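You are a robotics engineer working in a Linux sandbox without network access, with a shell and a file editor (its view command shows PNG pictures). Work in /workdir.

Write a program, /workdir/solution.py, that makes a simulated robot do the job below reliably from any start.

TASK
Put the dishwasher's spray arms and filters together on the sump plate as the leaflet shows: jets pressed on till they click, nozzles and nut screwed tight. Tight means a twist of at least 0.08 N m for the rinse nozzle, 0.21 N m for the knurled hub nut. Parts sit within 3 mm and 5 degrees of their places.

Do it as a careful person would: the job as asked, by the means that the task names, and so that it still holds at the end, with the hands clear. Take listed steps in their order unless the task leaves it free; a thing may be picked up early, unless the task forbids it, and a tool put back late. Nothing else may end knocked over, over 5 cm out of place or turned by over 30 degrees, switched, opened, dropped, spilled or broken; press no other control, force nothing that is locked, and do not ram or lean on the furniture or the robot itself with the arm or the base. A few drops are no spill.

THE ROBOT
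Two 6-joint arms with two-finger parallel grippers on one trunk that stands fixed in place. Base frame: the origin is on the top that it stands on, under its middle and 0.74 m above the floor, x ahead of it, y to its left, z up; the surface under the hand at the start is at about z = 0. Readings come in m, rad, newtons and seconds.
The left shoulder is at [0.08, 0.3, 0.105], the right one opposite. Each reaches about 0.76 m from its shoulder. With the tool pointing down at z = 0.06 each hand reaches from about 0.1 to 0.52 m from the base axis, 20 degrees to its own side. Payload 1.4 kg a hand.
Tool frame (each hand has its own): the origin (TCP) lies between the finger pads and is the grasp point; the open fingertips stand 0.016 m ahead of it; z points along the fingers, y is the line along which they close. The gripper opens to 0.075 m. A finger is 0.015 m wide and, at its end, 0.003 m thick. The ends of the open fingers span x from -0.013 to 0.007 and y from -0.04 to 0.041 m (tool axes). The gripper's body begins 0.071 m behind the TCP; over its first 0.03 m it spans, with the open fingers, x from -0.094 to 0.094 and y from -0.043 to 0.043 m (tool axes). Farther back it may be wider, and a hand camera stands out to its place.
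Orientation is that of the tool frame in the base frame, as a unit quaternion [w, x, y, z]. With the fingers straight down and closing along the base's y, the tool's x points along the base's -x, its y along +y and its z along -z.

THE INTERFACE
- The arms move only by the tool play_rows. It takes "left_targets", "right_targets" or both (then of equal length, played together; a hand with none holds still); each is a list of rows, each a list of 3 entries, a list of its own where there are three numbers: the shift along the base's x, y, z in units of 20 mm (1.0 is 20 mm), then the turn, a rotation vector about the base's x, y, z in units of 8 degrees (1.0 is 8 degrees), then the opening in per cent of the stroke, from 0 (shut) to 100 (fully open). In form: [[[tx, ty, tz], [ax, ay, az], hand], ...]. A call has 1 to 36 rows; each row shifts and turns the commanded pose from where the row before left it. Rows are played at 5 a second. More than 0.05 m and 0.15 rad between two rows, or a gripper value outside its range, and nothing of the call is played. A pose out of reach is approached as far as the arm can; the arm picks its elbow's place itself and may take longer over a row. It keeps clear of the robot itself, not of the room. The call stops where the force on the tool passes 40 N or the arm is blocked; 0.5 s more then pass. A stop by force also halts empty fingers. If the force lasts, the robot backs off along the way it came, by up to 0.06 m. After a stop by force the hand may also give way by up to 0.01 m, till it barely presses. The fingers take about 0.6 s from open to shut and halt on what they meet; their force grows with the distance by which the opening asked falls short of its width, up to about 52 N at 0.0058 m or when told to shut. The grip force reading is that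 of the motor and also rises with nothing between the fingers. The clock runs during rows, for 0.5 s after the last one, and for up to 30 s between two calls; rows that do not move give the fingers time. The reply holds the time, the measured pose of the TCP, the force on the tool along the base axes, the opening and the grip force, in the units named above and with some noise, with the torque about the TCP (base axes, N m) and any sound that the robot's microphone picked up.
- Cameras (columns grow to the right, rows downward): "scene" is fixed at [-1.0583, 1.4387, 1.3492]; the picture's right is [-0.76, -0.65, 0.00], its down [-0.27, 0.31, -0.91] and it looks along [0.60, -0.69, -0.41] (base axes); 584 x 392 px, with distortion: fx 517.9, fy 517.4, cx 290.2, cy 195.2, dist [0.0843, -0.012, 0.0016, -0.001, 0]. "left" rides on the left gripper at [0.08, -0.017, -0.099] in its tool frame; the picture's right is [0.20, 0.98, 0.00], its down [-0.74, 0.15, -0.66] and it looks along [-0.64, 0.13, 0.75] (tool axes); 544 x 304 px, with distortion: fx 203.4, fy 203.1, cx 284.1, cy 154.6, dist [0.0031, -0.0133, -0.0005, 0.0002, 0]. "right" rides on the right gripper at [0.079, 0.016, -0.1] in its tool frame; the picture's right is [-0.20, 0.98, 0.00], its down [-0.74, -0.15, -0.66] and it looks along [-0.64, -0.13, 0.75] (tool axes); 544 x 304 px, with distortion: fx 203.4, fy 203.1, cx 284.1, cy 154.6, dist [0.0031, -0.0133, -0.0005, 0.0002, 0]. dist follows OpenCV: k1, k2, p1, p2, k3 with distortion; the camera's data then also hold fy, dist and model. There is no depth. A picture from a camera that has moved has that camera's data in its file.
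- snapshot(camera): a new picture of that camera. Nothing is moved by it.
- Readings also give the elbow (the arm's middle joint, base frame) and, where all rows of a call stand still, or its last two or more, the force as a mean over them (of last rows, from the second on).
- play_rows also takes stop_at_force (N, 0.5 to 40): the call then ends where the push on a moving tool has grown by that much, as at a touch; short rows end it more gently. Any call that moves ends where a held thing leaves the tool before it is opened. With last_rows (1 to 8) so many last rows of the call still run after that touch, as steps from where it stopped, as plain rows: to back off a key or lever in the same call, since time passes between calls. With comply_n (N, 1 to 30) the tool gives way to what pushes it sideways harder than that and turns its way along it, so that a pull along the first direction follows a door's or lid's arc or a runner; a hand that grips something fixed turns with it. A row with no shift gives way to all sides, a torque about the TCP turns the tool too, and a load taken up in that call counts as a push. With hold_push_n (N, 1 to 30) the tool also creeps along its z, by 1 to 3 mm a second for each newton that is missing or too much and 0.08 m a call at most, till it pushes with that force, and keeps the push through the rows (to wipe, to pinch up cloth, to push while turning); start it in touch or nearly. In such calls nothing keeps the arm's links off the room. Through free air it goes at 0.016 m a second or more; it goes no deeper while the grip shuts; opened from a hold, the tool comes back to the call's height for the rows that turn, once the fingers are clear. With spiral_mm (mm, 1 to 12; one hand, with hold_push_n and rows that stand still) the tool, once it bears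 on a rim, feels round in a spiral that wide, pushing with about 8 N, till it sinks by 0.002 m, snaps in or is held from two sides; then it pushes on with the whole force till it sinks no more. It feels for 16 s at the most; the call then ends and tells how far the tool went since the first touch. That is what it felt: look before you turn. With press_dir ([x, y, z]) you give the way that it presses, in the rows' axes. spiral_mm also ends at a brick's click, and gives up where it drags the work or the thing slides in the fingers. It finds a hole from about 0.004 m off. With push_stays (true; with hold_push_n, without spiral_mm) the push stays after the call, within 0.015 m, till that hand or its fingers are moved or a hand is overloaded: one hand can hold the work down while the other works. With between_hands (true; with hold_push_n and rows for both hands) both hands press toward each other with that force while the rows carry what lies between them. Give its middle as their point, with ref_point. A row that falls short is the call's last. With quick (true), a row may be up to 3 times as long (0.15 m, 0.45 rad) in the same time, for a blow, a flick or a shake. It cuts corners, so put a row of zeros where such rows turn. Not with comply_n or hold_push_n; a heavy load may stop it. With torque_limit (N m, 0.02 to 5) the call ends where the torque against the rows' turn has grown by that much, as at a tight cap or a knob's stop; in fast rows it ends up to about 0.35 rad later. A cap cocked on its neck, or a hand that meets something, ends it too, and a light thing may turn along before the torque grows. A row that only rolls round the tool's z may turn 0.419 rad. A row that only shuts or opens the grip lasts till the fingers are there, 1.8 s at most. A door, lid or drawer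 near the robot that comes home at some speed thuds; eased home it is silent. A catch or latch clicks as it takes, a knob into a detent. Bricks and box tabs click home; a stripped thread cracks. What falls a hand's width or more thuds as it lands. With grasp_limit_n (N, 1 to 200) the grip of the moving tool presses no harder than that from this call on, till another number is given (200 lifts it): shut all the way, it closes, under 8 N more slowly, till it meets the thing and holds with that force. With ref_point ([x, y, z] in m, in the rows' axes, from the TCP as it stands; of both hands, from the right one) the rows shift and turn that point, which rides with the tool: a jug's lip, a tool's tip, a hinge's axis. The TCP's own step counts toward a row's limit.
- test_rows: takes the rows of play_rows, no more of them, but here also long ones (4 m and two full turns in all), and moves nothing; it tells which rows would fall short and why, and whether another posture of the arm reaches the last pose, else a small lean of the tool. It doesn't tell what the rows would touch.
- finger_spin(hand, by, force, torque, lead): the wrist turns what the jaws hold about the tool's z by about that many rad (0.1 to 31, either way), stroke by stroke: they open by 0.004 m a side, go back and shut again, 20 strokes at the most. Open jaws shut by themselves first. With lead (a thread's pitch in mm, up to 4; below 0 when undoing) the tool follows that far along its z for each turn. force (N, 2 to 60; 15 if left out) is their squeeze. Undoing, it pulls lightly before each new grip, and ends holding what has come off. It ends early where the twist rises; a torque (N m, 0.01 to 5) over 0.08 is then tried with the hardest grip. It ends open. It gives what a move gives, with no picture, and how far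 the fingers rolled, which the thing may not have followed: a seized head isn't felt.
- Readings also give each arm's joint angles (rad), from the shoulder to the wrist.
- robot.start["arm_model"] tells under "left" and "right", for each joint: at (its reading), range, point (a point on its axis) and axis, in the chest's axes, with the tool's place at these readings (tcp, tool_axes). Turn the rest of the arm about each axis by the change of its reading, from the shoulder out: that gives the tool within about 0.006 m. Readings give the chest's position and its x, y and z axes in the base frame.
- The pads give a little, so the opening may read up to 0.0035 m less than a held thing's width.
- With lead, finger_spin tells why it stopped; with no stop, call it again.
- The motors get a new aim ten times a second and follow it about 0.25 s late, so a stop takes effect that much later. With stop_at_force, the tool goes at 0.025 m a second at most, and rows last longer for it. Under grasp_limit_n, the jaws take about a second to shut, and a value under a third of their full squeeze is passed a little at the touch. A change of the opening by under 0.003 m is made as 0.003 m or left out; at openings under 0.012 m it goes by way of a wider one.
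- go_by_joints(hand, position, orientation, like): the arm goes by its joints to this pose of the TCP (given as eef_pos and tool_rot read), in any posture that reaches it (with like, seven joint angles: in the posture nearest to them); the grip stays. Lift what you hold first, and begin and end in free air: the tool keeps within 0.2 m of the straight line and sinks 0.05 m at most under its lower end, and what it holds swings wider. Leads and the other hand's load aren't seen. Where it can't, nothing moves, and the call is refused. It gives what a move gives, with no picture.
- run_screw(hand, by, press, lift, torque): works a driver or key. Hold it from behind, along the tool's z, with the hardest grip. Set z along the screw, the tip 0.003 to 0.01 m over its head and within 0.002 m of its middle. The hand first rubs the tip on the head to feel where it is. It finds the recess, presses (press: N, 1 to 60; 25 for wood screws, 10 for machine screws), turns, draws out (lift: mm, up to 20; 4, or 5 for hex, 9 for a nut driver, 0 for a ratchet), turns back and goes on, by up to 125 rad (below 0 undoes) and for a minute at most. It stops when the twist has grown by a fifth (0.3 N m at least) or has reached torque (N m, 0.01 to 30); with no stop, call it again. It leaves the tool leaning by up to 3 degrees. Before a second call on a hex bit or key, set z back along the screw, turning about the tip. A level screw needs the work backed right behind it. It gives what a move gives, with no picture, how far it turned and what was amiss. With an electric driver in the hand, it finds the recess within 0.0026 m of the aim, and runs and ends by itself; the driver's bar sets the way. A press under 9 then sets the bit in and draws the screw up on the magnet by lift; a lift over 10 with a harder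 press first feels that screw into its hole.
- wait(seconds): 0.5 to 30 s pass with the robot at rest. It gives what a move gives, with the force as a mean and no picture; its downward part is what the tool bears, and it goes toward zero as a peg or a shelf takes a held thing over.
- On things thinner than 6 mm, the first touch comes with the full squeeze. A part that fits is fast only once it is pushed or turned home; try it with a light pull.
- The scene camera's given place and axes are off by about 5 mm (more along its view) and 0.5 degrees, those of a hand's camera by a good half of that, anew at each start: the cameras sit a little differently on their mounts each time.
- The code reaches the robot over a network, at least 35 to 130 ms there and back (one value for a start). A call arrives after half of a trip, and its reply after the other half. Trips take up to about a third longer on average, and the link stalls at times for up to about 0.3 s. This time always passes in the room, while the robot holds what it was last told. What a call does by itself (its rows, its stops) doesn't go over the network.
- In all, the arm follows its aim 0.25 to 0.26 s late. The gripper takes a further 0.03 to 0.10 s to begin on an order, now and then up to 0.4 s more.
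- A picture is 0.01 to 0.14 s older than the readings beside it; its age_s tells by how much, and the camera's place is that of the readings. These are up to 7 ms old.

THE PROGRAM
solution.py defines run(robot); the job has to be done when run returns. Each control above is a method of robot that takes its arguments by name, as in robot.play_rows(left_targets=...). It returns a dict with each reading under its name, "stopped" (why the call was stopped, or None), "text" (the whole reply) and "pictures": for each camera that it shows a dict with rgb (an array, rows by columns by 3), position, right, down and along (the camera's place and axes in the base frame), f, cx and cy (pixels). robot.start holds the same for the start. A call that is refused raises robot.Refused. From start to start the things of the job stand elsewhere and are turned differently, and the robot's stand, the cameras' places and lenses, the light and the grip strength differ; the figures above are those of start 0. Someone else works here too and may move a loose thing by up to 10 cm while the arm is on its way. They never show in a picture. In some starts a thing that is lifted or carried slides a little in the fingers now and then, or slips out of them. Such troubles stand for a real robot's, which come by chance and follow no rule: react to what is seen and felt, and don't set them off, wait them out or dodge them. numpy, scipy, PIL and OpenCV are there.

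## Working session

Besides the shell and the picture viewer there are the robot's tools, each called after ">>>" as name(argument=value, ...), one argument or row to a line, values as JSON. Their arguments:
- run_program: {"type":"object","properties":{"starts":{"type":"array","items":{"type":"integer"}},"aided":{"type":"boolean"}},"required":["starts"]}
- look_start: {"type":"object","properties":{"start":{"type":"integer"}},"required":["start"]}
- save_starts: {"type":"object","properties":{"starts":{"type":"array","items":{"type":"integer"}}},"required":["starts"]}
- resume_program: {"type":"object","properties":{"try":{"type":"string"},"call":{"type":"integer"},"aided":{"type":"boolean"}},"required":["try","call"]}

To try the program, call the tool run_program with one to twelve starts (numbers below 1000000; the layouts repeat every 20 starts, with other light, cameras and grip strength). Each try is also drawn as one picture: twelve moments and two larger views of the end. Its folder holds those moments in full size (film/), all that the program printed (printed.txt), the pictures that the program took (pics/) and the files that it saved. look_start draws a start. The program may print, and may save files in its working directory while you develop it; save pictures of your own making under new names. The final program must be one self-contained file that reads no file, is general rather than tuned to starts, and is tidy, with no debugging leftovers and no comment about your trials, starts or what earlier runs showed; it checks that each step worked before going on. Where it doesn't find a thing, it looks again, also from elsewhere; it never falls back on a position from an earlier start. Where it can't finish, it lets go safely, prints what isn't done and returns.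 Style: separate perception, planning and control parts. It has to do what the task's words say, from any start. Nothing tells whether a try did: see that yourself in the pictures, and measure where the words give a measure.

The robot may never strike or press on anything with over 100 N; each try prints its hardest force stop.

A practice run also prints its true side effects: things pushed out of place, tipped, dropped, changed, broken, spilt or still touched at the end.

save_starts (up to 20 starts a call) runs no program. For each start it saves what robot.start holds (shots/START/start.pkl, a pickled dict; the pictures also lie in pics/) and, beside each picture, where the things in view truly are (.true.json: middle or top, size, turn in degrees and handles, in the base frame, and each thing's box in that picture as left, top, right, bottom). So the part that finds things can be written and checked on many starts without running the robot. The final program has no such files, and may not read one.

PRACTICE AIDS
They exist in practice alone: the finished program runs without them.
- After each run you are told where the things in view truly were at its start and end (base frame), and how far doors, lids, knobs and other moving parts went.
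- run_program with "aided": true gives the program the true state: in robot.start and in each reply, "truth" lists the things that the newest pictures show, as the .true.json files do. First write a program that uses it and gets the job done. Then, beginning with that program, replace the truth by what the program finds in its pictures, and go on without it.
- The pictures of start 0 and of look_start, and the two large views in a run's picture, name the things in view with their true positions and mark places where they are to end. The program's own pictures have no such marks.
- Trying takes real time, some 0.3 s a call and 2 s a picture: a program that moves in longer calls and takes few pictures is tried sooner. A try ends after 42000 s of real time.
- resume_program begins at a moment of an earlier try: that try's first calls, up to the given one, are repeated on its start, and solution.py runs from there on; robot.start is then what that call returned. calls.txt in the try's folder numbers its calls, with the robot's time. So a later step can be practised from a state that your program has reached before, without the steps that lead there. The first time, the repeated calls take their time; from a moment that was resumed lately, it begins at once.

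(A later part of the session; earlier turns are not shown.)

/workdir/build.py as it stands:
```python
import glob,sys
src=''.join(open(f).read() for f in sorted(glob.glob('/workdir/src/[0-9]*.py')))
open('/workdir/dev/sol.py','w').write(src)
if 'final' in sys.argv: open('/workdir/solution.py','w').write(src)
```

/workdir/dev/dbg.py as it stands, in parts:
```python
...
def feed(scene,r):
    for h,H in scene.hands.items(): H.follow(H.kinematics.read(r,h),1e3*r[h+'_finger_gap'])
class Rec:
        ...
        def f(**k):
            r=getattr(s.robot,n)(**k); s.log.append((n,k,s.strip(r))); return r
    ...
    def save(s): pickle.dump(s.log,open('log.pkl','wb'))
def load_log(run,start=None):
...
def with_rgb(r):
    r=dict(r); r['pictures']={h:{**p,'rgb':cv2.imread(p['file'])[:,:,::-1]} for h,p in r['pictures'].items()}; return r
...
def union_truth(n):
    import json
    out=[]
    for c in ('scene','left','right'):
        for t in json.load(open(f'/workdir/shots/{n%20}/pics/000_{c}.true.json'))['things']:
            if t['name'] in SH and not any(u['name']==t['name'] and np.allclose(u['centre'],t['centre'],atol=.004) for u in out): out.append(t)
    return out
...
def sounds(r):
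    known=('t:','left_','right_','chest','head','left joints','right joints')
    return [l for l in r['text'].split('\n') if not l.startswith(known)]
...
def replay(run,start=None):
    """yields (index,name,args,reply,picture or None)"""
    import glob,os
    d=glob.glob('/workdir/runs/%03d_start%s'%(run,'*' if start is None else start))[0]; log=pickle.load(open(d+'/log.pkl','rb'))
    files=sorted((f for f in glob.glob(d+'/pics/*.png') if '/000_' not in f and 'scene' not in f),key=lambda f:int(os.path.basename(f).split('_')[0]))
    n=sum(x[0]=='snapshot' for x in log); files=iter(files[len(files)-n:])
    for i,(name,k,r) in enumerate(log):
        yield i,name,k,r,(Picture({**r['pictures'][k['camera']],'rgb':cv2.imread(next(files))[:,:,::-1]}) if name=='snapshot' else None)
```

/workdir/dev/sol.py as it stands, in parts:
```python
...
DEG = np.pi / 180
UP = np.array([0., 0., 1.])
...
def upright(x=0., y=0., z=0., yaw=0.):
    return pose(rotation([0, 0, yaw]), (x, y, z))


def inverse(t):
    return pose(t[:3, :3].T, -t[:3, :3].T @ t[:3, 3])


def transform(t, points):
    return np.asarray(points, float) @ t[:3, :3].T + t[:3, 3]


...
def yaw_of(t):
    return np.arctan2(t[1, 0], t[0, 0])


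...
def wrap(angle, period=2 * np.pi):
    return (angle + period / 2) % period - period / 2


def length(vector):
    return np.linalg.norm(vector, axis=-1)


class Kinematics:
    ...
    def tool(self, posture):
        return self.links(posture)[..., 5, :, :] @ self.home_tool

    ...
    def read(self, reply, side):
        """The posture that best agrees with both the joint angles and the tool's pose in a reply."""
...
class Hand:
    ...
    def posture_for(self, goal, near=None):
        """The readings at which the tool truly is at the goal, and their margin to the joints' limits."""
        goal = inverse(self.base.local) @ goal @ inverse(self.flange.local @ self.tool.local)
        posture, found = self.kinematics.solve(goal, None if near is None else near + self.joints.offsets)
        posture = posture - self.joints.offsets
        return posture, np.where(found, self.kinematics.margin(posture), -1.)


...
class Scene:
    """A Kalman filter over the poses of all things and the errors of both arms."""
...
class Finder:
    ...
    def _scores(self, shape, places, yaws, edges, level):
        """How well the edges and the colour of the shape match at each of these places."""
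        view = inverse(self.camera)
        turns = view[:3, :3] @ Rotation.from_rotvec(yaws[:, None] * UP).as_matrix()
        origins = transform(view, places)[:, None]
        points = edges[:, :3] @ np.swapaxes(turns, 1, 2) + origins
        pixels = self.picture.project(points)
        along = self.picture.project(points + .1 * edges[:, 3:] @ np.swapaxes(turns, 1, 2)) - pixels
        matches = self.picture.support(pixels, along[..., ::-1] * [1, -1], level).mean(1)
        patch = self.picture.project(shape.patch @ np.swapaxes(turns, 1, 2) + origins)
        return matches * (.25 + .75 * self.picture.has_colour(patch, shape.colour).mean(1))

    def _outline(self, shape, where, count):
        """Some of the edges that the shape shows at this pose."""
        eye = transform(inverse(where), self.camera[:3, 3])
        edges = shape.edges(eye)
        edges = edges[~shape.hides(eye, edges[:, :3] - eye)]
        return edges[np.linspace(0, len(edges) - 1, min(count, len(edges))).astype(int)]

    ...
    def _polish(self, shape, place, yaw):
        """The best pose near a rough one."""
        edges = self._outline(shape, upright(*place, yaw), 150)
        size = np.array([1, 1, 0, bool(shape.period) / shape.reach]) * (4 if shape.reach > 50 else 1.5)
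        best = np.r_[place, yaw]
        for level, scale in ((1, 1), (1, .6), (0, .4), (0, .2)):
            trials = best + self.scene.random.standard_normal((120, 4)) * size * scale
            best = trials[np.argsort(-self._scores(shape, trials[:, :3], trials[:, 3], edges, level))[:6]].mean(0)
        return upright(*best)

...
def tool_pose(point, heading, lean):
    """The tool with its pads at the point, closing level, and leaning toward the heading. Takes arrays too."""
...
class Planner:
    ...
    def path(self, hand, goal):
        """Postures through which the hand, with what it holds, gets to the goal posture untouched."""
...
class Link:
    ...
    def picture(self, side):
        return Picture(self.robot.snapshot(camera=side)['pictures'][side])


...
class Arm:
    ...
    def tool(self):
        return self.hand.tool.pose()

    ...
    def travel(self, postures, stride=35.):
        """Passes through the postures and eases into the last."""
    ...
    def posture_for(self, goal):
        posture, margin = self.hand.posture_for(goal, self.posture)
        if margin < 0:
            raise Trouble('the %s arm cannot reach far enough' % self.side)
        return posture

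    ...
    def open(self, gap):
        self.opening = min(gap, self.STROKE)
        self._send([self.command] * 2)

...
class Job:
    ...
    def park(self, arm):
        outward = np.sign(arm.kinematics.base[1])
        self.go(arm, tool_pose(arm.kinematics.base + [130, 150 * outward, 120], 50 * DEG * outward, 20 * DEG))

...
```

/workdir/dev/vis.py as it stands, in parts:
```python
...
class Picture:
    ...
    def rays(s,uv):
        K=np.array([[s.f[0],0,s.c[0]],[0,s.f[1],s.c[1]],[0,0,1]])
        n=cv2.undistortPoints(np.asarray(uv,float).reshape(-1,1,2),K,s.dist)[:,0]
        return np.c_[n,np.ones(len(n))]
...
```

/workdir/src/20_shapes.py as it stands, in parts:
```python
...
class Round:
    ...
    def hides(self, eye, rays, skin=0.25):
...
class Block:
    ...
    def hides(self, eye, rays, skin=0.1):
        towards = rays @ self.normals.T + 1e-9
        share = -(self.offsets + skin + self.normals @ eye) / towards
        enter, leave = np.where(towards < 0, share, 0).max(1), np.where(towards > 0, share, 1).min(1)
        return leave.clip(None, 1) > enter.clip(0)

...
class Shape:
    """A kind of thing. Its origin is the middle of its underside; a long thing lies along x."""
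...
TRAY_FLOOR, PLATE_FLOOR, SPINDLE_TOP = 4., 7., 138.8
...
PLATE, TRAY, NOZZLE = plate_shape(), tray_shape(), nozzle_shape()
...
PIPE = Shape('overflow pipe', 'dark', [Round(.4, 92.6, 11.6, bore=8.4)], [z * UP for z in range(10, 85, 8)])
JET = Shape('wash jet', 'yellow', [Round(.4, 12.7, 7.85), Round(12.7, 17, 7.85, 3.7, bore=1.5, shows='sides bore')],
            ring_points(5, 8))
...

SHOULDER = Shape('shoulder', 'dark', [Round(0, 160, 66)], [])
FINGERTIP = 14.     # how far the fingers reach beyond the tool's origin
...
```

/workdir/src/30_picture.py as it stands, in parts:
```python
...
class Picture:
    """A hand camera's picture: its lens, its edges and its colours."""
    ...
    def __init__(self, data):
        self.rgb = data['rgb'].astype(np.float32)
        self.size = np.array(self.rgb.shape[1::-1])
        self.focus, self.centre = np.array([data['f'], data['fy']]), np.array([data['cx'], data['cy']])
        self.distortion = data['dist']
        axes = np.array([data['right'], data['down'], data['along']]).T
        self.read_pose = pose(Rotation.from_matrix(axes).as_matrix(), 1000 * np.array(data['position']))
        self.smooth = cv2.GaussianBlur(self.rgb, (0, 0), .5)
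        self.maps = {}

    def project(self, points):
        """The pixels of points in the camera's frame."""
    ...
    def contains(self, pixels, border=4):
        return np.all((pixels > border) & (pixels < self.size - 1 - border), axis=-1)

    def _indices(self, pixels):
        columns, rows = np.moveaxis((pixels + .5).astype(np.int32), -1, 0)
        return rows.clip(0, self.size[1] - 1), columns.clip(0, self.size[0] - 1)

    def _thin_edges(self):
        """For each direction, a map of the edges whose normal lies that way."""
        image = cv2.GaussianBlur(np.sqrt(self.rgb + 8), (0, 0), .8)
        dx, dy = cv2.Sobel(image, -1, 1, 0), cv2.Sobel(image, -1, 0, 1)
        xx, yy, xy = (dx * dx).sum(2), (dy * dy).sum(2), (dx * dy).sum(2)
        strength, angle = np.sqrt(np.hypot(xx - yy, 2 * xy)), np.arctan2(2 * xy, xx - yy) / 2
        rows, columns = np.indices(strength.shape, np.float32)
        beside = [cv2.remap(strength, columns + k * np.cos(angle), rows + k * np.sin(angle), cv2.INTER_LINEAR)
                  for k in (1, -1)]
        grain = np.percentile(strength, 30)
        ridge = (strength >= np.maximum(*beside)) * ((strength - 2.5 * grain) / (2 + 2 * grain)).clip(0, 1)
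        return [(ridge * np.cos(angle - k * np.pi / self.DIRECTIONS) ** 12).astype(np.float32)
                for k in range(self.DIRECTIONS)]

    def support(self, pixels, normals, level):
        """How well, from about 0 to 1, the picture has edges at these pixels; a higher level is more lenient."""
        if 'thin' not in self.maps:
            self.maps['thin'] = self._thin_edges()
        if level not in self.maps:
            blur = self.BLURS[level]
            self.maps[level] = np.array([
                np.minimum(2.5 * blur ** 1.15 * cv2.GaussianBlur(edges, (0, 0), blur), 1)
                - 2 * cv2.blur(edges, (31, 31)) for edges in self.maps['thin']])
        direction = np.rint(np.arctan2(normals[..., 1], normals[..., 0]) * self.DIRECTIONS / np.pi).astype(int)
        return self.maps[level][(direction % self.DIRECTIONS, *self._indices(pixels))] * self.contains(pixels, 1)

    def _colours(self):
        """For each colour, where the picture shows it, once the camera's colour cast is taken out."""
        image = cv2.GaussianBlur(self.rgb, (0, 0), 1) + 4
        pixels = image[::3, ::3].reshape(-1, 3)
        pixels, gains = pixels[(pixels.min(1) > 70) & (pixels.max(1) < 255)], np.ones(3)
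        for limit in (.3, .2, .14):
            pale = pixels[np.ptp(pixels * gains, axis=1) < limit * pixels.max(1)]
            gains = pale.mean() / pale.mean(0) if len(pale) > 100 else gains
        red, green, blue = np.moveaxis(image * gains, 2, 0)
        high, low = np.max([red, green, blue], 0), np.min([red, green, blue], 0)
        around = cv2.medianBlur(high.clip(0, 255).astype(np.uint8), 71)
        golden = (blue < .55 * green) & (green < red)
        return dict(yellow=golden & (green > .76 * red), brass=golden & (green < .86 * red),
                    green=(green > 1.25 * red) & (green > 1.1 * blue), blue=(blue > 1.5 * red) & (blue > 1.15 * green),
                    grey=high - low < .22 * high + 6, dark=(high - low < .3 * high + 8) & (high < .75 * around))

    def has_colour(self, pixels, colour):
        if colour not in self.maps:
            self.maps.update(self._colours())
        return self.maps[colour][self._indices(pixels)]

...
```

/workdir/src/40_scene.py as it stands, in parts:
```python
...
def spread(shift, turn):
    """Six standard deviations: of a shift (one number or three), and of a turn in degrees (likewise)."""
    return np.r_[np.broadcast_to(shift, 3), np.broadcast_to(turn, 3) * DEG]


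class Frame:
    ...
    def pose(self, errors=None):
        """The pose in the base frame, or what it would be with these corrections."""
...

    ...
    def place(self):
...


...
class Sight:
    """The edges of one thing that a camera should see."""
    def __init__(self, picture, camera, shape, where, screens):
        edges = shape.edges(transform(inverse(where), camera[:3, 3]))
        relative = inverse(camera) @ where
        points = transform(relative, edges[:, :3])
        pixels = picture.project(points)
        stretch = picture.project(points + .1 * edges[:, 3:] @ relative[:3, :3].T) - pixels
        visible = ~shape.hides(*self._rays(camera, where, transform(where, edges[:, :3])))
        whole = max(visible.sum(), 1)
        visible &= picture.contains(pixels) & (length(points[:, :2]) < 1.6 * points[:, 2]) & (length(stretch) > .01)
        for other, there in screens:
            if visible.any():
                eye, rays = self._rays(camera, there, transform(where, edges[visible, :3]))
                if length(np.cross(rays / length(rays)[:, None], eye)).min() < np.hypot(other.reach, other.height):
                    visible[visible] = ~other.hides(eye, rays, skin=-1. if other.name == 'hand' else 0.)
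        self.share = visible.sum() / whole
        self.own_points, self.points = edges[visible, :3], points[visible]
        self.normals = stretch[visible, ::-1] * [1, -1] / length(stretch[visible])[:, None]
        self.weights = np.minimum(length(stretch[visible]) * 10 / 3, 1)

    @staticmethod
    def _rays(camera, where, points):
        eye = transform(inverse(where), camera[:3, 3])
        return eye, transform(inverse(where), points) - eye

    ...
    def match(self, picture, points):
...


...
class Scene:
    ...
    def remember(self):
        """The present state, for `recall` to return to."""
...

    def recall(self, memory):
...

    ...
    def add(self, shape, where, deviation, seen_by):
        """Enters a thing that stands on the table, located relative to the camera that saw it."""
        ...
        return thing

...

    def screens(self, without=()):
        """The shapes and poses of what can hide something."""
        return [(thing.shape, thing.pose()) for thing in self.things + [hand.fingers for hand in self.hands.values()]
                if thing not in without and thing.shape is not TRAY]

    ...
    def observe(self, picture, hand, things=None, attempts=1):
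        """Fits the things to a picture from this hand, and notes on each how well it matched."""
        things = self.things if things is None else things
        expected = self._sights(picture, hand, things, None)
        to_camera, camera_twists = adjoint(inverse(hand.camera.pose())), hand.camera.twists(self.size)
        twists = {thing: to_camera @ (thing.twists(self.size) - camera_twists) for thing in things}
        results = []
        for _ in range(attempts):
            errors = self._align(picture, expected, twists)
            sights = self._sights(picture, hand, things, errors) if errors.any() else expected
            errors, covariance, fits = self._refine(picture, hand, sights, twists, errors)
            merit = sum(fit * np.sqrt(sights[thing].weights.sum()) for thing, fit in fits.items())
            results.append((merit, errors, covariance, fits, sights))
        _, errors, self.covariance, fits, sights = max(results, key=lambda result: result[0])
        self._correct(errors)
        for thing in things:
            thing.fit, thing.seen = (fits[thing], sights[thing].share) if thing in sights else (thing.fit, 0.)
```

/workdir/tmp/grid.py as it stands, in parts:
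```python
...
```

View /workdir/tmp/g.png

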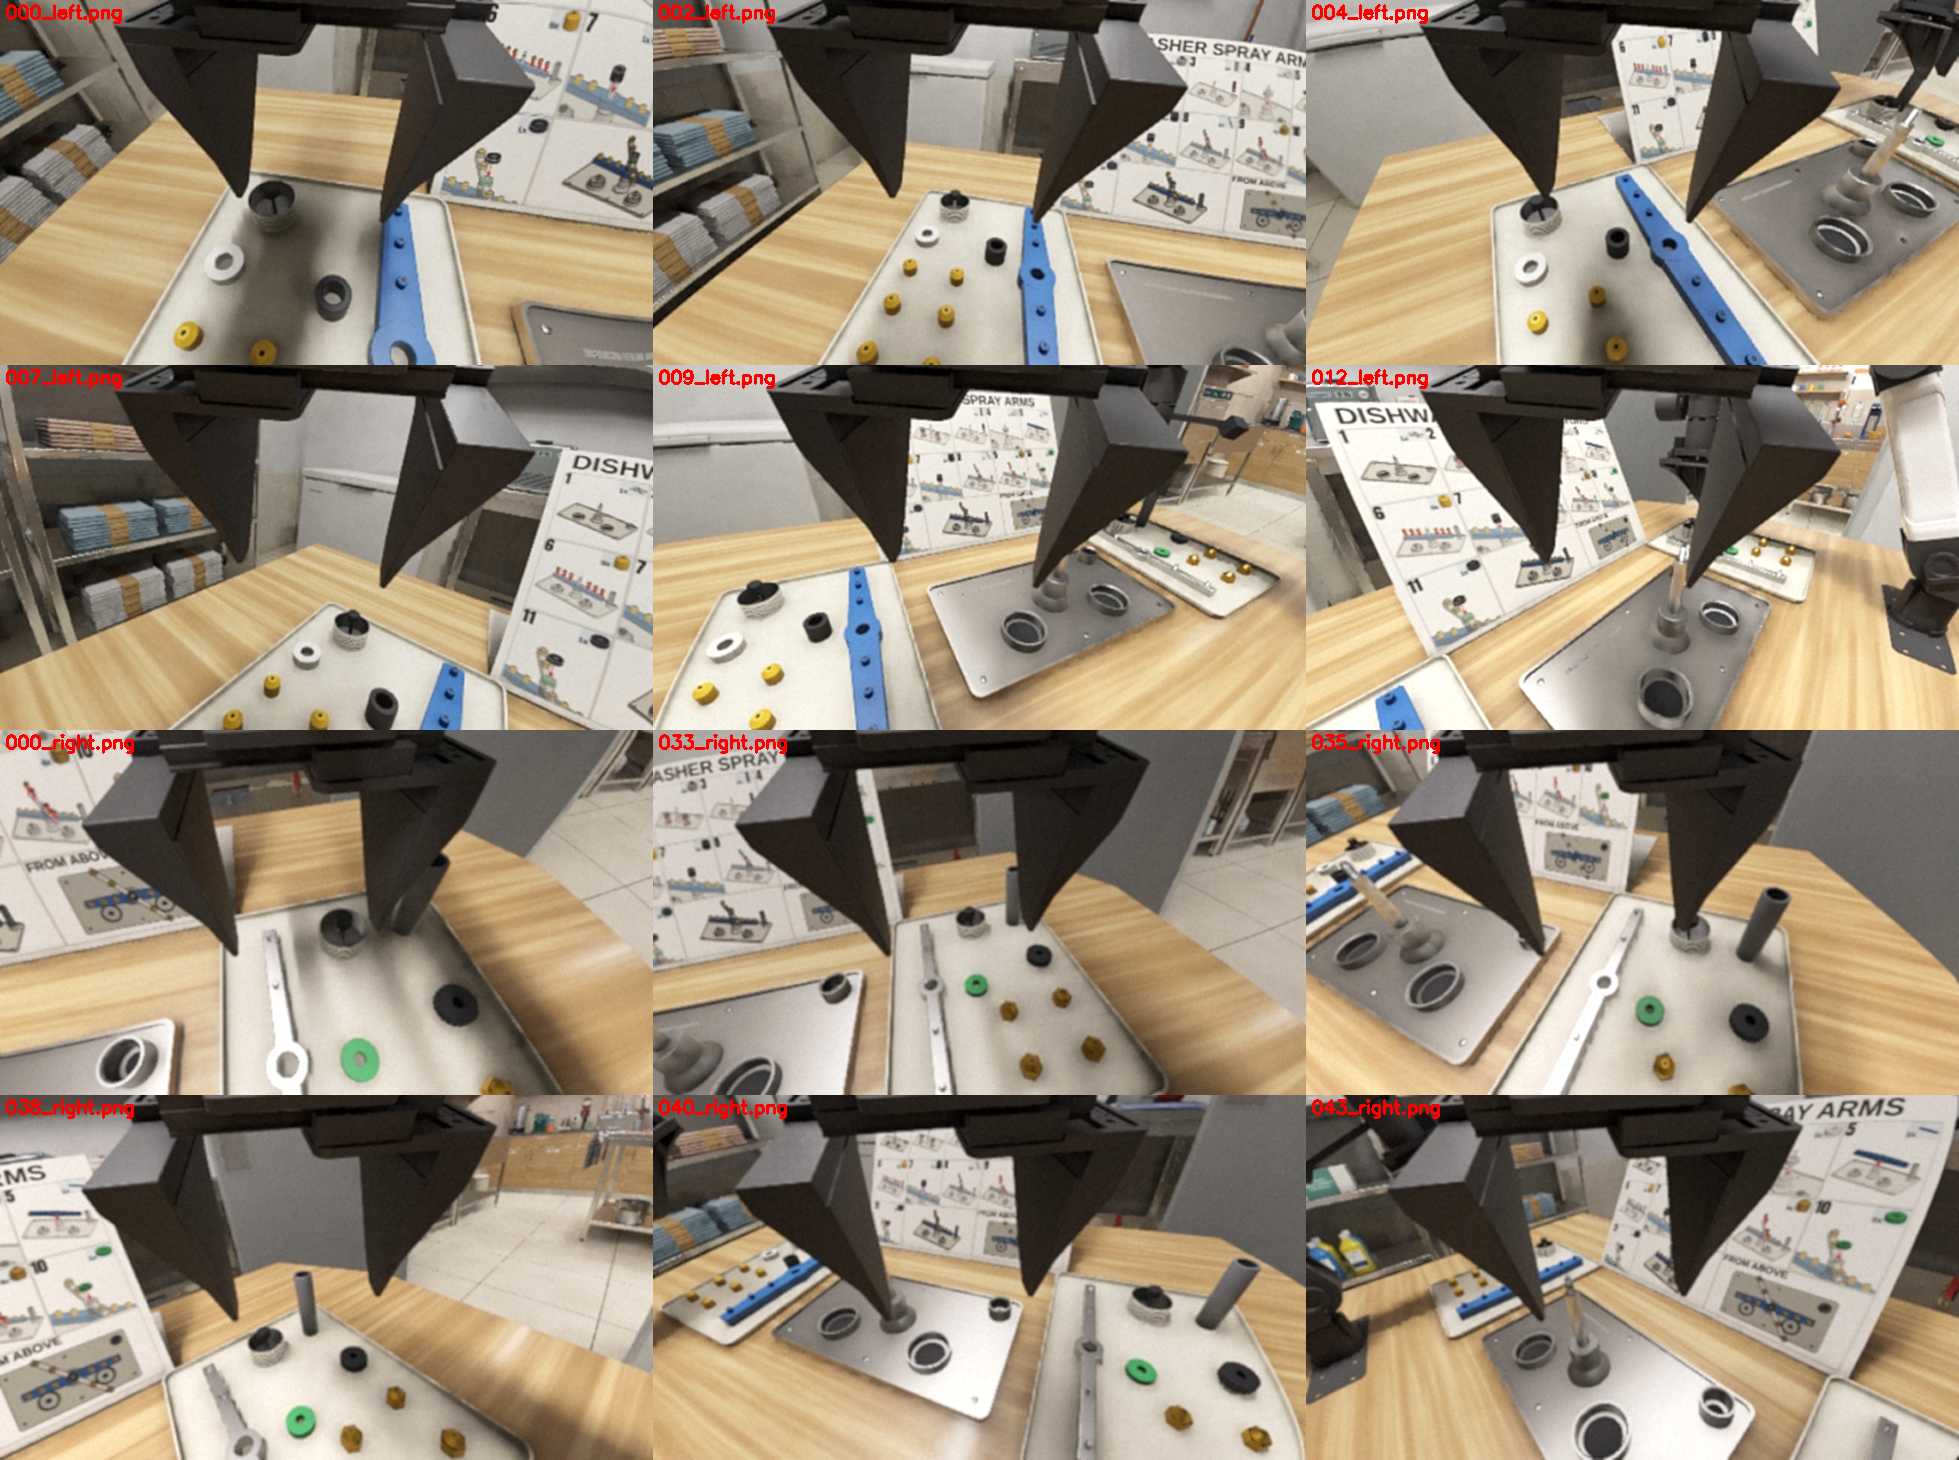

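```bash
cd /workdir; python3 build.py; cat > tmp/s1.py <<'E'
import sys; sys.path.insert(0,'dev')
from dbg import *
log=load_log(7,1); st=with_rgb(log[0][2]); sc=Scene(st); H=sc.hands['left']
print(H.kinematics.base,H.kinematics.limits)
for rel in (0,30,60,90,120):
  for lean in (-10,0,10):
    row=[]
    for r in (130,160,200,240,280,320,360,400):
        z=np.arange(60,330,10.); T=tool_pose(np.c_[0*z+80+r,0*z+300,z],0*z+rel*DEG,0*z+lean*DEG)
        q,m=H.posture_for(T); ok=m>3*DEG; row.append(int(z[ok].max()) if ok.any() else 0)
    print(rel,lean,row)
for n in range(20):
    T=union_truth(n); P=[t for t in T if t['name']=='sump plate'][0]
    print(n,'plate',np.round(np.array(P['centre'][:2])*1e3),P['yaw'],' '.join('%s(%d,%d)'%(t['name'].split()[-1][:3],t['centre'][0]*1e3,t['centre'][1]*1e3) for t in T if t is not P and t['name'] not in('wash jet','rinse nozzle')), 'z',set(t['foot_top_z'][0] for t in T), len(T))
E
python3 tmp/s1.py
```

```text
[ 60.  300.   64.1] [[-2.58  3.02]
 [-1.54  2.06]
 [ 0.03  3.05]
 [-1.54  1.54]
 [ 0.03  3.11]
 [-2.06  2.06]]
0 -10 [120, 120, 120, 110, 100, 70, 0, 0]
0 0 [140, 150, 150, 150, 140, 130, 100, 70]
0 10 [170, 180, 190, 190, 190, 180, 160, 140]
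30 -10 [120, 120, 120, 120, 100, 80, 0, 0]
30 0 [140, 150, 150, 150, 140, 130, 110, 70]
30 10 [160, 180, 180, 190, 180, 170, 160, 130]
60 -10 [120, 130, 130, 130, 120, 110, 80, 0]
60 0 [140, 150, 150, 150, 150, 140, 120, 90]
60 10 [150, 160, 170, 170, 170, 160, 150, 120]
90 -10 [130, 140, 150, 150, 150, 140, 130, 100]
90 0 [130, 140, 150, 150, 150, 140, 130, 110]
90 10 [120, 140, 150, 150, 150, 140, 130, 100]
120 -10 [130, 140, 160, 170, 180, 180, 170, 150]
120 0 [120, 130, 150, 150, 150, 150, 140, 120]
120 10 [0, 0, 0, 0, 0, 0, 0, 0]
0 plate [335. -58.] -91.0 cup(450,295) cup(445,-385) pip(445,-452) bus(388,318) arm(350,178) sle(388,258) arm(350,-315) col(360,-392) nut(360,-454) z {0.0, 0.004} 16
1 plate [320. -20.] -90.0 cup(450,345) cup(445,-335) pip(445,-402) bus(388,368) arm(350,228) sle(377,276) arm(350,-265) col(342,-317) nut(360,-404) z {0.0, 0.004} 16
2 plate [338. -80.] -95.0 cup(450,295) cup(445,-385) pip(445,-452) bus(388,318) arm(350,178) sle(310,223) arm(350,-315) col(353,-372) nut(360,-454) z {0.0, 0.004} 16
3 plate [332. -10.] -90.0 cup(450,345) cup(445,-335) pip(445,-402) bus(388,368) arm(350,228) sle(386,289) arm(350,-265) col(360,-342) nut(360,-404) z {0.0, 0.004} 16
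4 plate [326. -13.] -91.0 cup(450,345) cup(445,-335) pip(445,-402) bus(388,368) arm(350,228) sle(388,308) arm(350,-265) col(360,-342) nut(360,-404) z {0.0, 0.004} 16
5 plate [327. -15.] -88.0 cup(450,345) cup(445,-335) pip(445,-402) bus(388,368) arm(350,228) sle(391,319) arm(350,-265) col(360,-342) nut(360,-404) z {0.0, 0.004} 16
6 plate [335.  23.] -91.0 cup(450,395) cup(445,-285) pip(445,-352) bus(388,418) arm(350,278) sle(388,358) arm(350,-215) col(360,-292) nut(360,-354) z {0.0, 0.004} 16
7 plate [327. -30.] -91.0 cup(450,345) cup(445,-335) pip(445,-402) bus(388,368) arm(350,228) sle(393,320) arm(350,-265) col(360,-342) nut(360,-404) z {0.0, 0.004} 16
8 plate [333.  45.] -88.0 cup(450,395) cup(445,-285) pip(445,-352) bus(388,418) arm(350,278) sle(388,358) arm(350,-215) col(360,-292) nut(360,-354) z {0.0, 0.004} 16
9 plate [339. -12.] -94.0 cup(450,345) cup(445,-335) pip(445,-402) bus(388,368) arm(350,228) sle(388,280) arm(350,-265) col(391,-353) nut(360,-404) z {0.0, 0.004} 16
10 plate [ 286. -155.] -92.0 cup(411,202) cup(392,-478) pip(390,-545) bus(349,226) arm(308,87) sle(344,147) arm(298,-406) col(337,-501) nut(305,-545) z {0.0, 0.004} 16
11 plate [333. -26.] -89.0 cup(457,344) cup(431,-336) pip(429,-403) bus(396,369) arm(354,230) sle(369,287) arm(338,-263) col(346,-340) nut(344,-402) z {0.0, 0.004} 16
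12 plate [320.  30.] -90.0 cup(460,395) cup(443,-285) pip(441,-352) bus(399,419) arm(358,280) sle(397,359) arm(349,-213) col(357,-290) nut(356,-352) z {0.0, 0.004} 16
13 plate [331. -35.] -90.0 cup(450,345) cup(445,-335) pip(445,-402) bus(388,368) arm(350,228) sle(388,308) arm(350,-265) col(352,-352) nut(360,-404) z {0.0, 0.004} 16
14 plate [320. -20.] -90.0 cup(450,345) cup(445,-335) pip(445,-402) bus(388,368) arm(350,228) sle(388,308) arm(350,-265) col(380,-349) nut(360,-404) z {0.0, 0.004} 16
15 plate [320. -20.] -90.0 cup(450,345) cup(445,-335) pip(445,-402) bus(388,368) arm(350,228) sle(388,308) arm(350,-265) col(393,-330) nut(360,-404) z {0.0, 0.004} 16
16 plate [335. -26.] -85.0 cup(450,345) cup(445,-335) pip(445,-402) bus(388,368) arm(350,228) sle(388,308) arm(353,-246) col(349,-318) nut(360,-404) z {0.0, 0.004} 16
17 plate [ 337. -110.] -89.0 cup(453,251) cup(445,-429) pip(445,-496) bus(391,274) arm(352,135) sle(391,214) arm(350,-358) col(360,-435) nut(360,-497) z {0.0, 0.004} 16
18 plate [333. -23.] -91.0 cup(450,345) cup(445,-335) pip(445,-402) bus(388,368) arm(350,228) sle(388,308) arm(350,-265) col(381,-350) nut(360,-404) z {0.0, 0.004} 16
19 plate [320. -20.] -90.0 cup(450,345) cup(445,-335) pip(445,-402) bus(388,368) arm(350,228) sle(388,308) arm(350,-265) col(360,-342) nut(360,-404) z {0.0, 0.004} 16
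```

```bash
cd /workdir; python3 - <<'E'
import re
p='src/30_picture.py'; s=open(p).read()
a=s.index('    def _thin_edges'); b=s.index('    def _colours')
s=s[:a]+'''    def _thin_edges(self):
        """The strength, from 0 to 1, of the edge at each pixel, and the direction of its normal."""
        image = cv2.GaussianBlur(np.sqrt(self.rgb + np.float32(8)), (0, 0), .8)
        dx, dy = cv2.Sobel(image, -1, 1, 0), cv2.Sobel(image, -1, 0, 1)
        xx, yy, xy = (dx * dx).sum(2), (dy * dy).sum(2), (dx * dy).sum(2)
        strength, angle = np.sqrt(np.hypot(xx - yy, 2 * xy)), np.arctan2(2 * xy, xx - yy) / 2
        rows, columns = np.indices(strength.shape, np.float32)
        beside = [cv2.remap(strength, columns + k * np.cos(angle), rows + k * np.sin(angle), cv2.INTER_LINEAR)
                  for k in (1, -1)]
        grain = np.percentile(strength, 30)
        return (strength >= np.maximum(*beside)) * ((strength - 2.5 * grain) / (2 + 2 * grain)).clip(0, 1), angle

    def _support_maps(self, blur):
        """For each direction, how near to an edge with that normal each pixel is, in per cent."""
        for k in range(self.DIRECTIONS):
            edges = (self.ridge * np.cos(self.angle - k * np.pi / self.DIRECTIONS) ** 12).astype(np.float32)
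            near = np.minimum(2.5 * blur ** 1.15 * cv2.GaussianBlur(edges, (0, 0), blur), 1)
            yield np.rint(100 * (near - 2 * cv2.blur(edges, (31, 31)))).astype(np.int8)

    def support(self, pixels, normals, level):
        """How well, from about 0 to 1, the picture has edges at these pixels; a higher level is more lenient."""
        if level not in self.maps:
            self.maps[level] = np.array(list(self._support_maps(self.BLURS[level])))
        direction = np.rint(np.arctan2(normals[..., 1], normals[..., 0]) * self.DIRECTIONS / np.pi).astype(int)
        return self.maps[level][(direction % self.DIRECTIONS, *self._indices(pixels))] * self.contains(pixels, 1) / 100

'''+s[b:]
s=s.replace("self.rgb = data['rgb'].astype(np.float32)","self.rgb = data['rgb']")
s=s.replace("""        self.smooth = cv2.GaussianBlur(self.rgb, (0, 0), .5)
        self.maps = {}""","""        self.smooth = cv2.GaussianBlur(self.rgb.astype(np.float32), (0, 0), .5)
        self.ridge, self.angle = self._thin_edges()
        self.maps = {}""")
s=s.replace("image = cv2.GaussianBlur(self.rgb, (0, 0), 1) + 4","image = cv2.GaussianBlur(self.smooth, (0, 0), .9) + 4")
open(p,'w').write(s)
E
python3 build.py
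cat > tmp/c2.py <<'E'
import sys; sys.path.insert(0,'dev'); sys.path.insert(0,'tmp')
from dbg import *
# colour of golden blobs and of trays/wood, raw
for s in (0,1,2,4,6,10,13,17):
    P=[(k['camera'],p) for i,n,k,r,p in replay(7,s) if p]
    out=[]
    for side in ('left','right'):
        p=[p for a,p in P if a==side][0]
        im=cv2.GaussianBlur(p.smooth,(0,0),.9)+4
        r,g,b=np.moveaxis(im,2,0); m=(b<.42*g)&(g<r); m[150:]=0
        n,lab,st,c=cv2.connectedComponentsWithStats(m.astype('u1'))
        v=[im[lab==i] for i in range(1,n) if 40<st[i,4]<700]
        out.append(side+' '+' '.join('%.2f/%.2f/%d'%(np.median(x[:,1]/x[:,0]),np.median(x[:,2]/x[:,1]),np.median(x[:,0])) for x in v[:6]))
    print(s,*out,sep='\n  ')
E
python3 tmp/c2.py
```

```text
0
  left 0.76/0.36/140 0.80/0.37/182 0.79/0.36/170 0.81/0.35/190 0.79/0.35/180
  right 0.74/0.35/99 0.72/0.32/91 0.74/0.35/101 0.74/0.33/103
1
  left 0.76/0.33/152 0.76/0.36/156 0.79/0.34/168 0.80/0.34/183 0.80/0.36/185
  right 0.72/0.35/105 0.70/0.34/82 0.71/0.35/105 0.71/0.35/99
2
  left 0.80/0.40/165 0.80/0.36/185 0.80/0.36/178 0.83/0.36/200 0.81/0.36/186
  right 0.72/0.34/116 0.71/0.31/105 0.70/0.32/111 0.73/0.33/120
4
  left 0.81/0.37/160 0.80/0.32/168 0.81/0.35/169 0.84/0.36/187 0.83/0.34/173 0.85/0.36/190
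  right 0.76/0.34/131 0.74/0.31/107 0.75/0.33/139 0.73/0.32/116
6
  left 0.74/0.33/173 0.84/0.37/225 0.75/0.33/172 0.84/0.36/220 0.76/0.34/181 0.83/0.38/209
  right 0.71/0.31/144 0.68/0.34/113 0.70/0.36/147 0.69/0.33/117
10
  left 0.85/0.35/235 0.83/0.36/218 0.84/0.36/222
  right 0.70/0.30/138 0.72/0.32/149 0.71/0.32/145 0.71/0.31/152
13
  left 0.80/0.36/165 0.81/0.35/173 0.82/0.36/178 0.82/0.37/190 0.83/0.38/189 0.86/0.36/209
  right 0.74/0.36/139 0.74/0.35/120 0.76/0.36/142 0.74/0.34/140
17
  left 0.78/0.35/188 0.83/0.33/216 0.77/0.34/168 0.83/0.34/206 0.77/0.34/179
  right 0.63/0.30/83 0.66/0.32/121 0.64/0.31/108 0.67/0.33/128
```

```bash
cd /workdir; python3 - <<'E'
p='src/30_picture.py'; s=open(p).read()
a=s.index("        golden = (blue"); b=s.index("    def has_colour")
s=s[:a]+'''        return dict(golden=(blue < .55 * green) & (green < red), blue=(blue > 1.5 * red) & (blue > 1.15 * green),
                    green=(green > 1.25 * red) & (green > 1.1 * blue), grey=high - low < .22 * high + 6,
                    dark=(high - low < .3 * high + 8) & (high < .75 * around))

'''+s[b:]
open(p,'w').write(s)
p='src/20_shapes.py'; s=open(p).read()
s=s.replace("'brass'","'golden'").replace("'yellow'","'golden'")
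s=s.replace("SHOULDER = Shape(","FLOORS = {TRAY: TRAY_FLOOR, PLATE: PLATE_FLOOR}\nSHOULDER = Shape(")
open(p,'w').write(s)
p='src/40_scene.py'; s=open(p).read()
s=s.replace('''    def screens(self, without=()):''','''    def floor(self, points):
        """The points, set down on the table, a tray or the plate."""
        result = np.asarray(points) * [1., 1, 0]
        for thing in self.things:
            if thing.shape in FLOORS:
                inside = np.abs(transform(inverse(thing.pose()), result)) < thing.shape.box[1]
                result[..., 2] += FLOORS[thing.shape] * inside[..., :2].all(-1)
        return result

    def screens(self, without=()):''')
s=s.replace('''        _, errors, self.covariance, fits, sights = max(results, key=lambda result: result[0])''','''        merit, errors, self.covariance, fits, sights = max(results, key=lambda result: result[0])''')
s=s.rstrip('\n')+'\n        return merit\n'
s=s.replace('"""Fits the things to a picture from this hand, and notes on each how well it matched."""','"""Fits the things to a picture from this hand, notes on each how well it matched, and sums that up."""')
open(p,'w').write(s)
E
cat > src/50_finder.py <<'E'


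# ======================================================================== perception: finding things

class View:
    """One picture and the place that it was taken from, searched for shapes that stand upright."""

    TILE = 120.     # within so wide a square a shape's outline changes little

    def __init__(self, scene, picture, hand):
        self.scene, self.picture, self.hand = scene, picture, hand
        to_base = inverse(hand.base.pose())
        self._camera, self._tool, self._fingers = to_base @ hand.camera.pose(), to_base @ hand.tool.pose(), hand.fingers.shape

    @property
    def camera(self):
        return self.hand.base.pose() @ self._camera

    @property
    def fingers(self):
        return self._fingers, self.hand.base.pose() @ self._tool

    def shows(self, points):
        points = transform(inverse(self.camera), points)
        return self.picture.contains(self.picture.project(points)) & (length(points[..., :2]) < 1.6 * points[..., 2])

    def _scores(self, shape, places, yaws, edges, level):
        """How well the edges and the colour of the shape match at each of these places."""
        view = inverse(self.camera)
        turns = np.swapaxes(view[:3, :3] @ Rotation.from_rotvec(yaws[:, None] * UP).as_matrix(), 1, 2).astype(np.float32)
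        origins, edges = transform(view, places)[:, None].astype(np.float32), edges.astype(np.float32)
        points = edges[:, :3] @ turns + origins
        pixels = self.picture.project(points)
        along = self.picture.project(points + .2 * edges[:, 3:] @ turns) - pixels
        matches = self.picture.support(pixels, along[..., ::-1] * [1, -1], level).mean(1)
        patch = self.picture.project(shape.patch @ turns + origins)
        return matches * (.25 + .75 * self.picture.has_colour(patch, shape.colour).mean(1))

    def _outline(self, shape, where, count):
        """Some of the edges that the shape shows at this pose."""
        eye = transform(inverse(where), self.camera[:3, 3])
        edges = shape.edges(eye)
        edges = edges[~shape.hides(eye, edges[:, :3] - eye)]
        return edges[np.linspace(0, len(edges) - 1, min(count, len(edges))).astype(int)]

    def _sweep(self, shape, places):
        """Scores the shape at places that lie close together, in all its turns: rows of score, place and turn."""
        large, centre = shape.reach > 50, places.mean(0)
        bearings = np.arctan2(*(np.vstack([places, centre]) - self.camera[:3, 3]).T[1::-1])
        swing = (bearings[:-1] - bearings[-1]) * (not large)
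        for yaw in np.arange(0, shape.period or 1e-3, (4 if large else 20) * DEG):
            edges = self._outline(shape, upright(*centre, yaw), 90 if large else 50)
            yield np.c_[self._scores(shape, places, yaw + swing, edges, 1 + large), places, yaw + swing]

    def polish(self, shape, where):
        """The best pose near a rough one."""
        edges = self._outline(shape, where, 150)
        size = np.array([1, 1, 0, bool(shape.period) / shape.reach]) * (4 if shape.reach > 50 else 1.5)
        best = np.r_[where[:3, 3], yaw_of(where)]
        for level, scale in ((1, 1), (1, .6), (0, .4), (0, .2)):
            trials = best + self.scene.random.standard_normal((120, 4)) * size * scale
            best = trials[np.argsort(-self._scores(shape, trials[:, :3], trials[:, 3], edges, level))[:6]].mean(0)
        return upright(*best)

    def rate(self, shape, where, screens=()):
        """How well, from about 0 to 1, the shape matches at this pose, and how much of it can be seen there."""
        sight = Sight(self.picture, self.camera, shape, where, [self.fingers, *screens])
        patch = transform(where, shape.patch)
        patch = patch[self.shows(patch) & ~self.fingers[0].hides(*Sight.rays(self.camera, self.fingers[1], patch))]
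        colours = self.picture.has_colour(self.picture.project(transform(inverse(self.camera), patch)), shape.colour)
        return sight.match(self.picture, sight.points) * min(1, .2 + colours.sum() / max(len(colours), 1)), sight.share

    def find(self, shape, centre, radius, count):
        """The likeliest poses of the shape within the radius of a point."""
        steps = np.arange(-radius, radius + 1, 7. if shape.reach > 50 else 2.)
        places = np.stack(np.meshgrid(steps, steps, 0), -1).reshape(-1, 3)
        places = self.scene.floor(centre + places[length(places) <= radius]) * [1, 1, shape not in FLOORS]
        places = places[self.shows(places + shape.height / 2 * UP)]
        if shape.colour != 'grey':
            spots = transform(inverse(self.camera), places[:, None] + shape.patch[::2] * [shape.reach < 50] * 3)
            places = places[self.picture.has_colour(self.picture.project(spots), shape.colour).mean(1) > .3]
        tiles = np.floor((places - centre) / self.TILE + .5) @ [100, 1, 0]
        grid = np.vstack([np.zeros((0, 5))] + [rows[rows[:, 0] > .08] for tile in np.unique(tiles)
                                               for rows in self._sweep(shape, places[tiles == tile])])
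        found = []
        while len(grid) and len(found) < count:
            best = grid[grid[:, 0].argmax(), 1:]
            found.append(self.polish(shape, upright(*best)))
            turned = np.abs(wrap(grid[:, 4] - best[3], shape.period or 1)) * shape.reach
            grid = grid[np.maximum(length(grid[:, 1:4] - best[:3]), turned) > min(shape.reach, 16)]
        return found
E
sed -i 's/shape.patch\[::2\] \* \[shape.reach < 50\] \* 3)/shape.patch[::2] * [shape.reach < 50, 1, 1])/' src/50_finder.py
sed -i 's/self\._rays/self.rays/; s/def _rays/def rays/' src/40_scene.py
python3 - <<'E'
p='/workdir/src/30_picture.py'; s=open(p).read()
s=s.replace("""        self.focus, self.centre = np.array([data['f'], data['fy']]), np.array([data['cx'], data['cy']])
        self.distortion = data['dist']""","""        self.focus, self.centre = np.float32([data['f'], data['fy']]), np.float32([data['cx'], data['cy']])
        self.distortion = [float(term) for term in data['dist']]""")
open(p,'w').write(s)
E
python3 build.py
cat > tmp/t4.py <<'E'
import sys; sys.path.insert(0,'dev')
from dbg import *
from grid import grid
ims=[]
def anchor(sc,pic,H,shape,centre,radius):
    v=View(sc,pic,H); t=time.time(); c=v.find(shape,np.array(centre,float),radius,6); t1=time.time()
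    c=sorted(c,key=lambda w:-np.prod(v.rate(shape,w)))[:4]
    mem=sc.remember(); res=[]
    for w in c:
        th=sc.add(shape,w,spread((12,12,.1),(.05,.05,4)),H.camera)
        m=sc.observe(pic,H,sc.things+[H.fingers],2); m=sc.observe(pic,H,sc.things+[H.fingers],1)
        res.append((m,th.fit,th.seen,th.place.round(),sc.remember())); sc.recall(mem)
    res.sort(key=lambda r:-r[0]); sc.recall(res[0][-1])
    return ' '.join('%.1f/%.2f/%.2f(%d,%d)'%(*r[:3],*r[3][:2]) for r in res)+' t %.1f %.1f'%(t1-t,time.time()-t1)
for s in (0,1,2,4,6,10,13,17):
    log=load_log(7,s); st=with_rgb(log[0][2]); sc=Scene(st); feed(sc,st)
    for h,H in sc.hands.items(): sc.observe(Picture(st['pictures'][h]),H,[H.fingers])
    seen=set()
    for n,k,r in log[1:]:
        if n!='snapshot': feed(sc,r); continue
        h=k['camera']; H=sc.hands[h]
        if h in seen: continue
        seen.add(h); pic=Picture(with_rgb(r)['pictures'][h])
        print(s,h,anchor(sc,pic,H,TRAY,(340,H.kinematics.base[1],0),200))
E
python3 tmp/t4.py
```

```text
0 left 10.7/0.26/0.80(402,372) 10.6/0.26/0.89(411,417) 10.6/0.26/0.89(409,418) 10.6/0.24/0.90(414,496) t 1.4 0.6
0 right 14.2/0.57/0.69(353,-379) 14.2/0.56/0.69(354,-379) 14.1/0.56/0.69(354,-379) 11.9/0.33/0.92(397,-378) t 1.4 0.6
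1 left 13.3/0.65/0.55(366,287) 13.3/0.64/0.53(354,288) 12.6/0.58/0.51(337,291) 9.8/0.22/0.93(400,390) t 1.5 0.5
1 right 13.9/0.59/0.54(349,-336) 13.8/0.59/0.54(349,-336) 13.7/0.58/0.53(346,-337) 13.1/0.48/0.65(376,-336) t 1.4 0.5
2 left 11.9/0.56/0.51(352,238) 9.3/0.22/0.87(398,348) 9.1/0.18/0.95(405,434) 9.1/0.18/0.95(404,434) t 1.4 0.6
2 right 16.9/0.61/0.54(342,-385) 16.7/0.60/0.53(338,-385) 14.4/0.48/0.65(381,-384) 13.9/0.23/0.91(462,-164) t 1.4 0.7
4 left 12.9/0.60/0.57(375,289) 9.8/0.22/0.92(403,380) 9.5/0.19/0.94(416,478) 7.3/0.04/0.81(521,289) t 1.4 0.5
4 right 12.8/0.57/0.48(338,-330) 12.8/0.57/0.47(338,-330) 12.7/0.57/0.48(337,-330) 12.5/0.53/0.53(366,-325) t 1.4 0.5
6 left 13.5/0.53/0.58(350,344) 12.5/0.39/0.75(381,338) 12.0/0.34/0.81(394,341) 11.5/0.30/0.87(406,338) t 1.4 0.6
6 right 13.5/0.62/0.53(345,-280) 13.5/0.62/0.53(345,-280) 13.2/0.58/0.55(353,-279) 11.8/0.38/0.77(398,-282) t 1.4 0.5
10 left 10.8/0.29/0.95(350,416) 10.6/0.28/0.95(360,419) 10.6/0.28/0.96(359,419) 8.5/0.16/0.79(522,360) t 1.4 0.6
10 right 11.9/0.37/0.90(493,-226) 10.6/0.29/0.83(528,-296) 10.3/0.26/0.85(524,-280) 9.5/0.19/0.82(524,-255) t 1.4 0.4
13 left 13.8/0.63/0.54(363,293) 12.3/0.43/0.70(394,297) 11.5/0.33/0.88(440,295) 10.0/0.21/0.89(463,396) t 1.4 0.5
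13 right 12.4/0.50/0.48(357,-330) 12.3/0.48/0.51(370,-329) 11.5/0.34/0.68(394,-335) 11.2/0.31/0.70(396,-329) t 1.3 0.5
17 left 12.9/0.60/0.52(348,194) 12.8/0.60/0.52(349,195) 12.6/0.56/0.55(380,195) 10.2/0.23/0.96(397,419) t 1.4 0.5
17 right 18.7/0.61/0.74(347,-425) 18.7/0.59/0.74(348,-425) 18.6/0.59/0.74(347,-425) 17.9/0.52/0.74(338,-431) t 1.4 0.9
```

```bash
cd /workdir; cat > solution.py <<'E'
import sys; sys.path.insert(0,'/workdir/dev')
from dbg import *
V=[(205,300,175,0,10),(200,360,170,25,10),(260,230,170,45,10),(215,230,175,-30,10),(260,360,170,-45,10),(330,370,145,-90,0),(290,130,175,-70,12),(230,130,180,-45,10),(220,70,185,-30,15)]
def run(robot):
    rec=Rec(robot); job=Job(rec)
    try:
        for side,sg in (('left',1),('right',-1)):
            A=job.arms[side]
            for x,y,z,h,l in V:
                q,m=A.hand.posture_for(tool_pose(np.array((x,y*sg,z)),h*sg*DEG,l*DEG))
                if m<0: print('unreach',x,y); continue
                A.travel([q]); job.link.picture(side)
                s=[t for t in sounds(rec.log[-2][2]) if 'played' not in t and t]
                if s and 'body' in str(s): print(x,y,s)
            job.park(A)
    finally: rec.save()
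E
python3 - <<'E'
import sys; sys.path.insert(0,'/workdir/dev'); sys.path.insert(0,'/workdir')
from dbg import *
from solution import V
log=load_log(7,1); st=with_rgb(log[0][2]); sc=Scene(st); H=sc.hands['left']
for x,y,z,h,l in V: print(H.posture_for(tool_pose(np.array((x,y,z)),h*DEG,l*DEG))[1]/DEG)
E
```

```text
2.514426623820844
4.242532546183554
3.013495800518038
4.655593943824761
3.2633519373792654
6.2543881981584954
8.386584170771949
7.020858738234887
9.776754047966229
```

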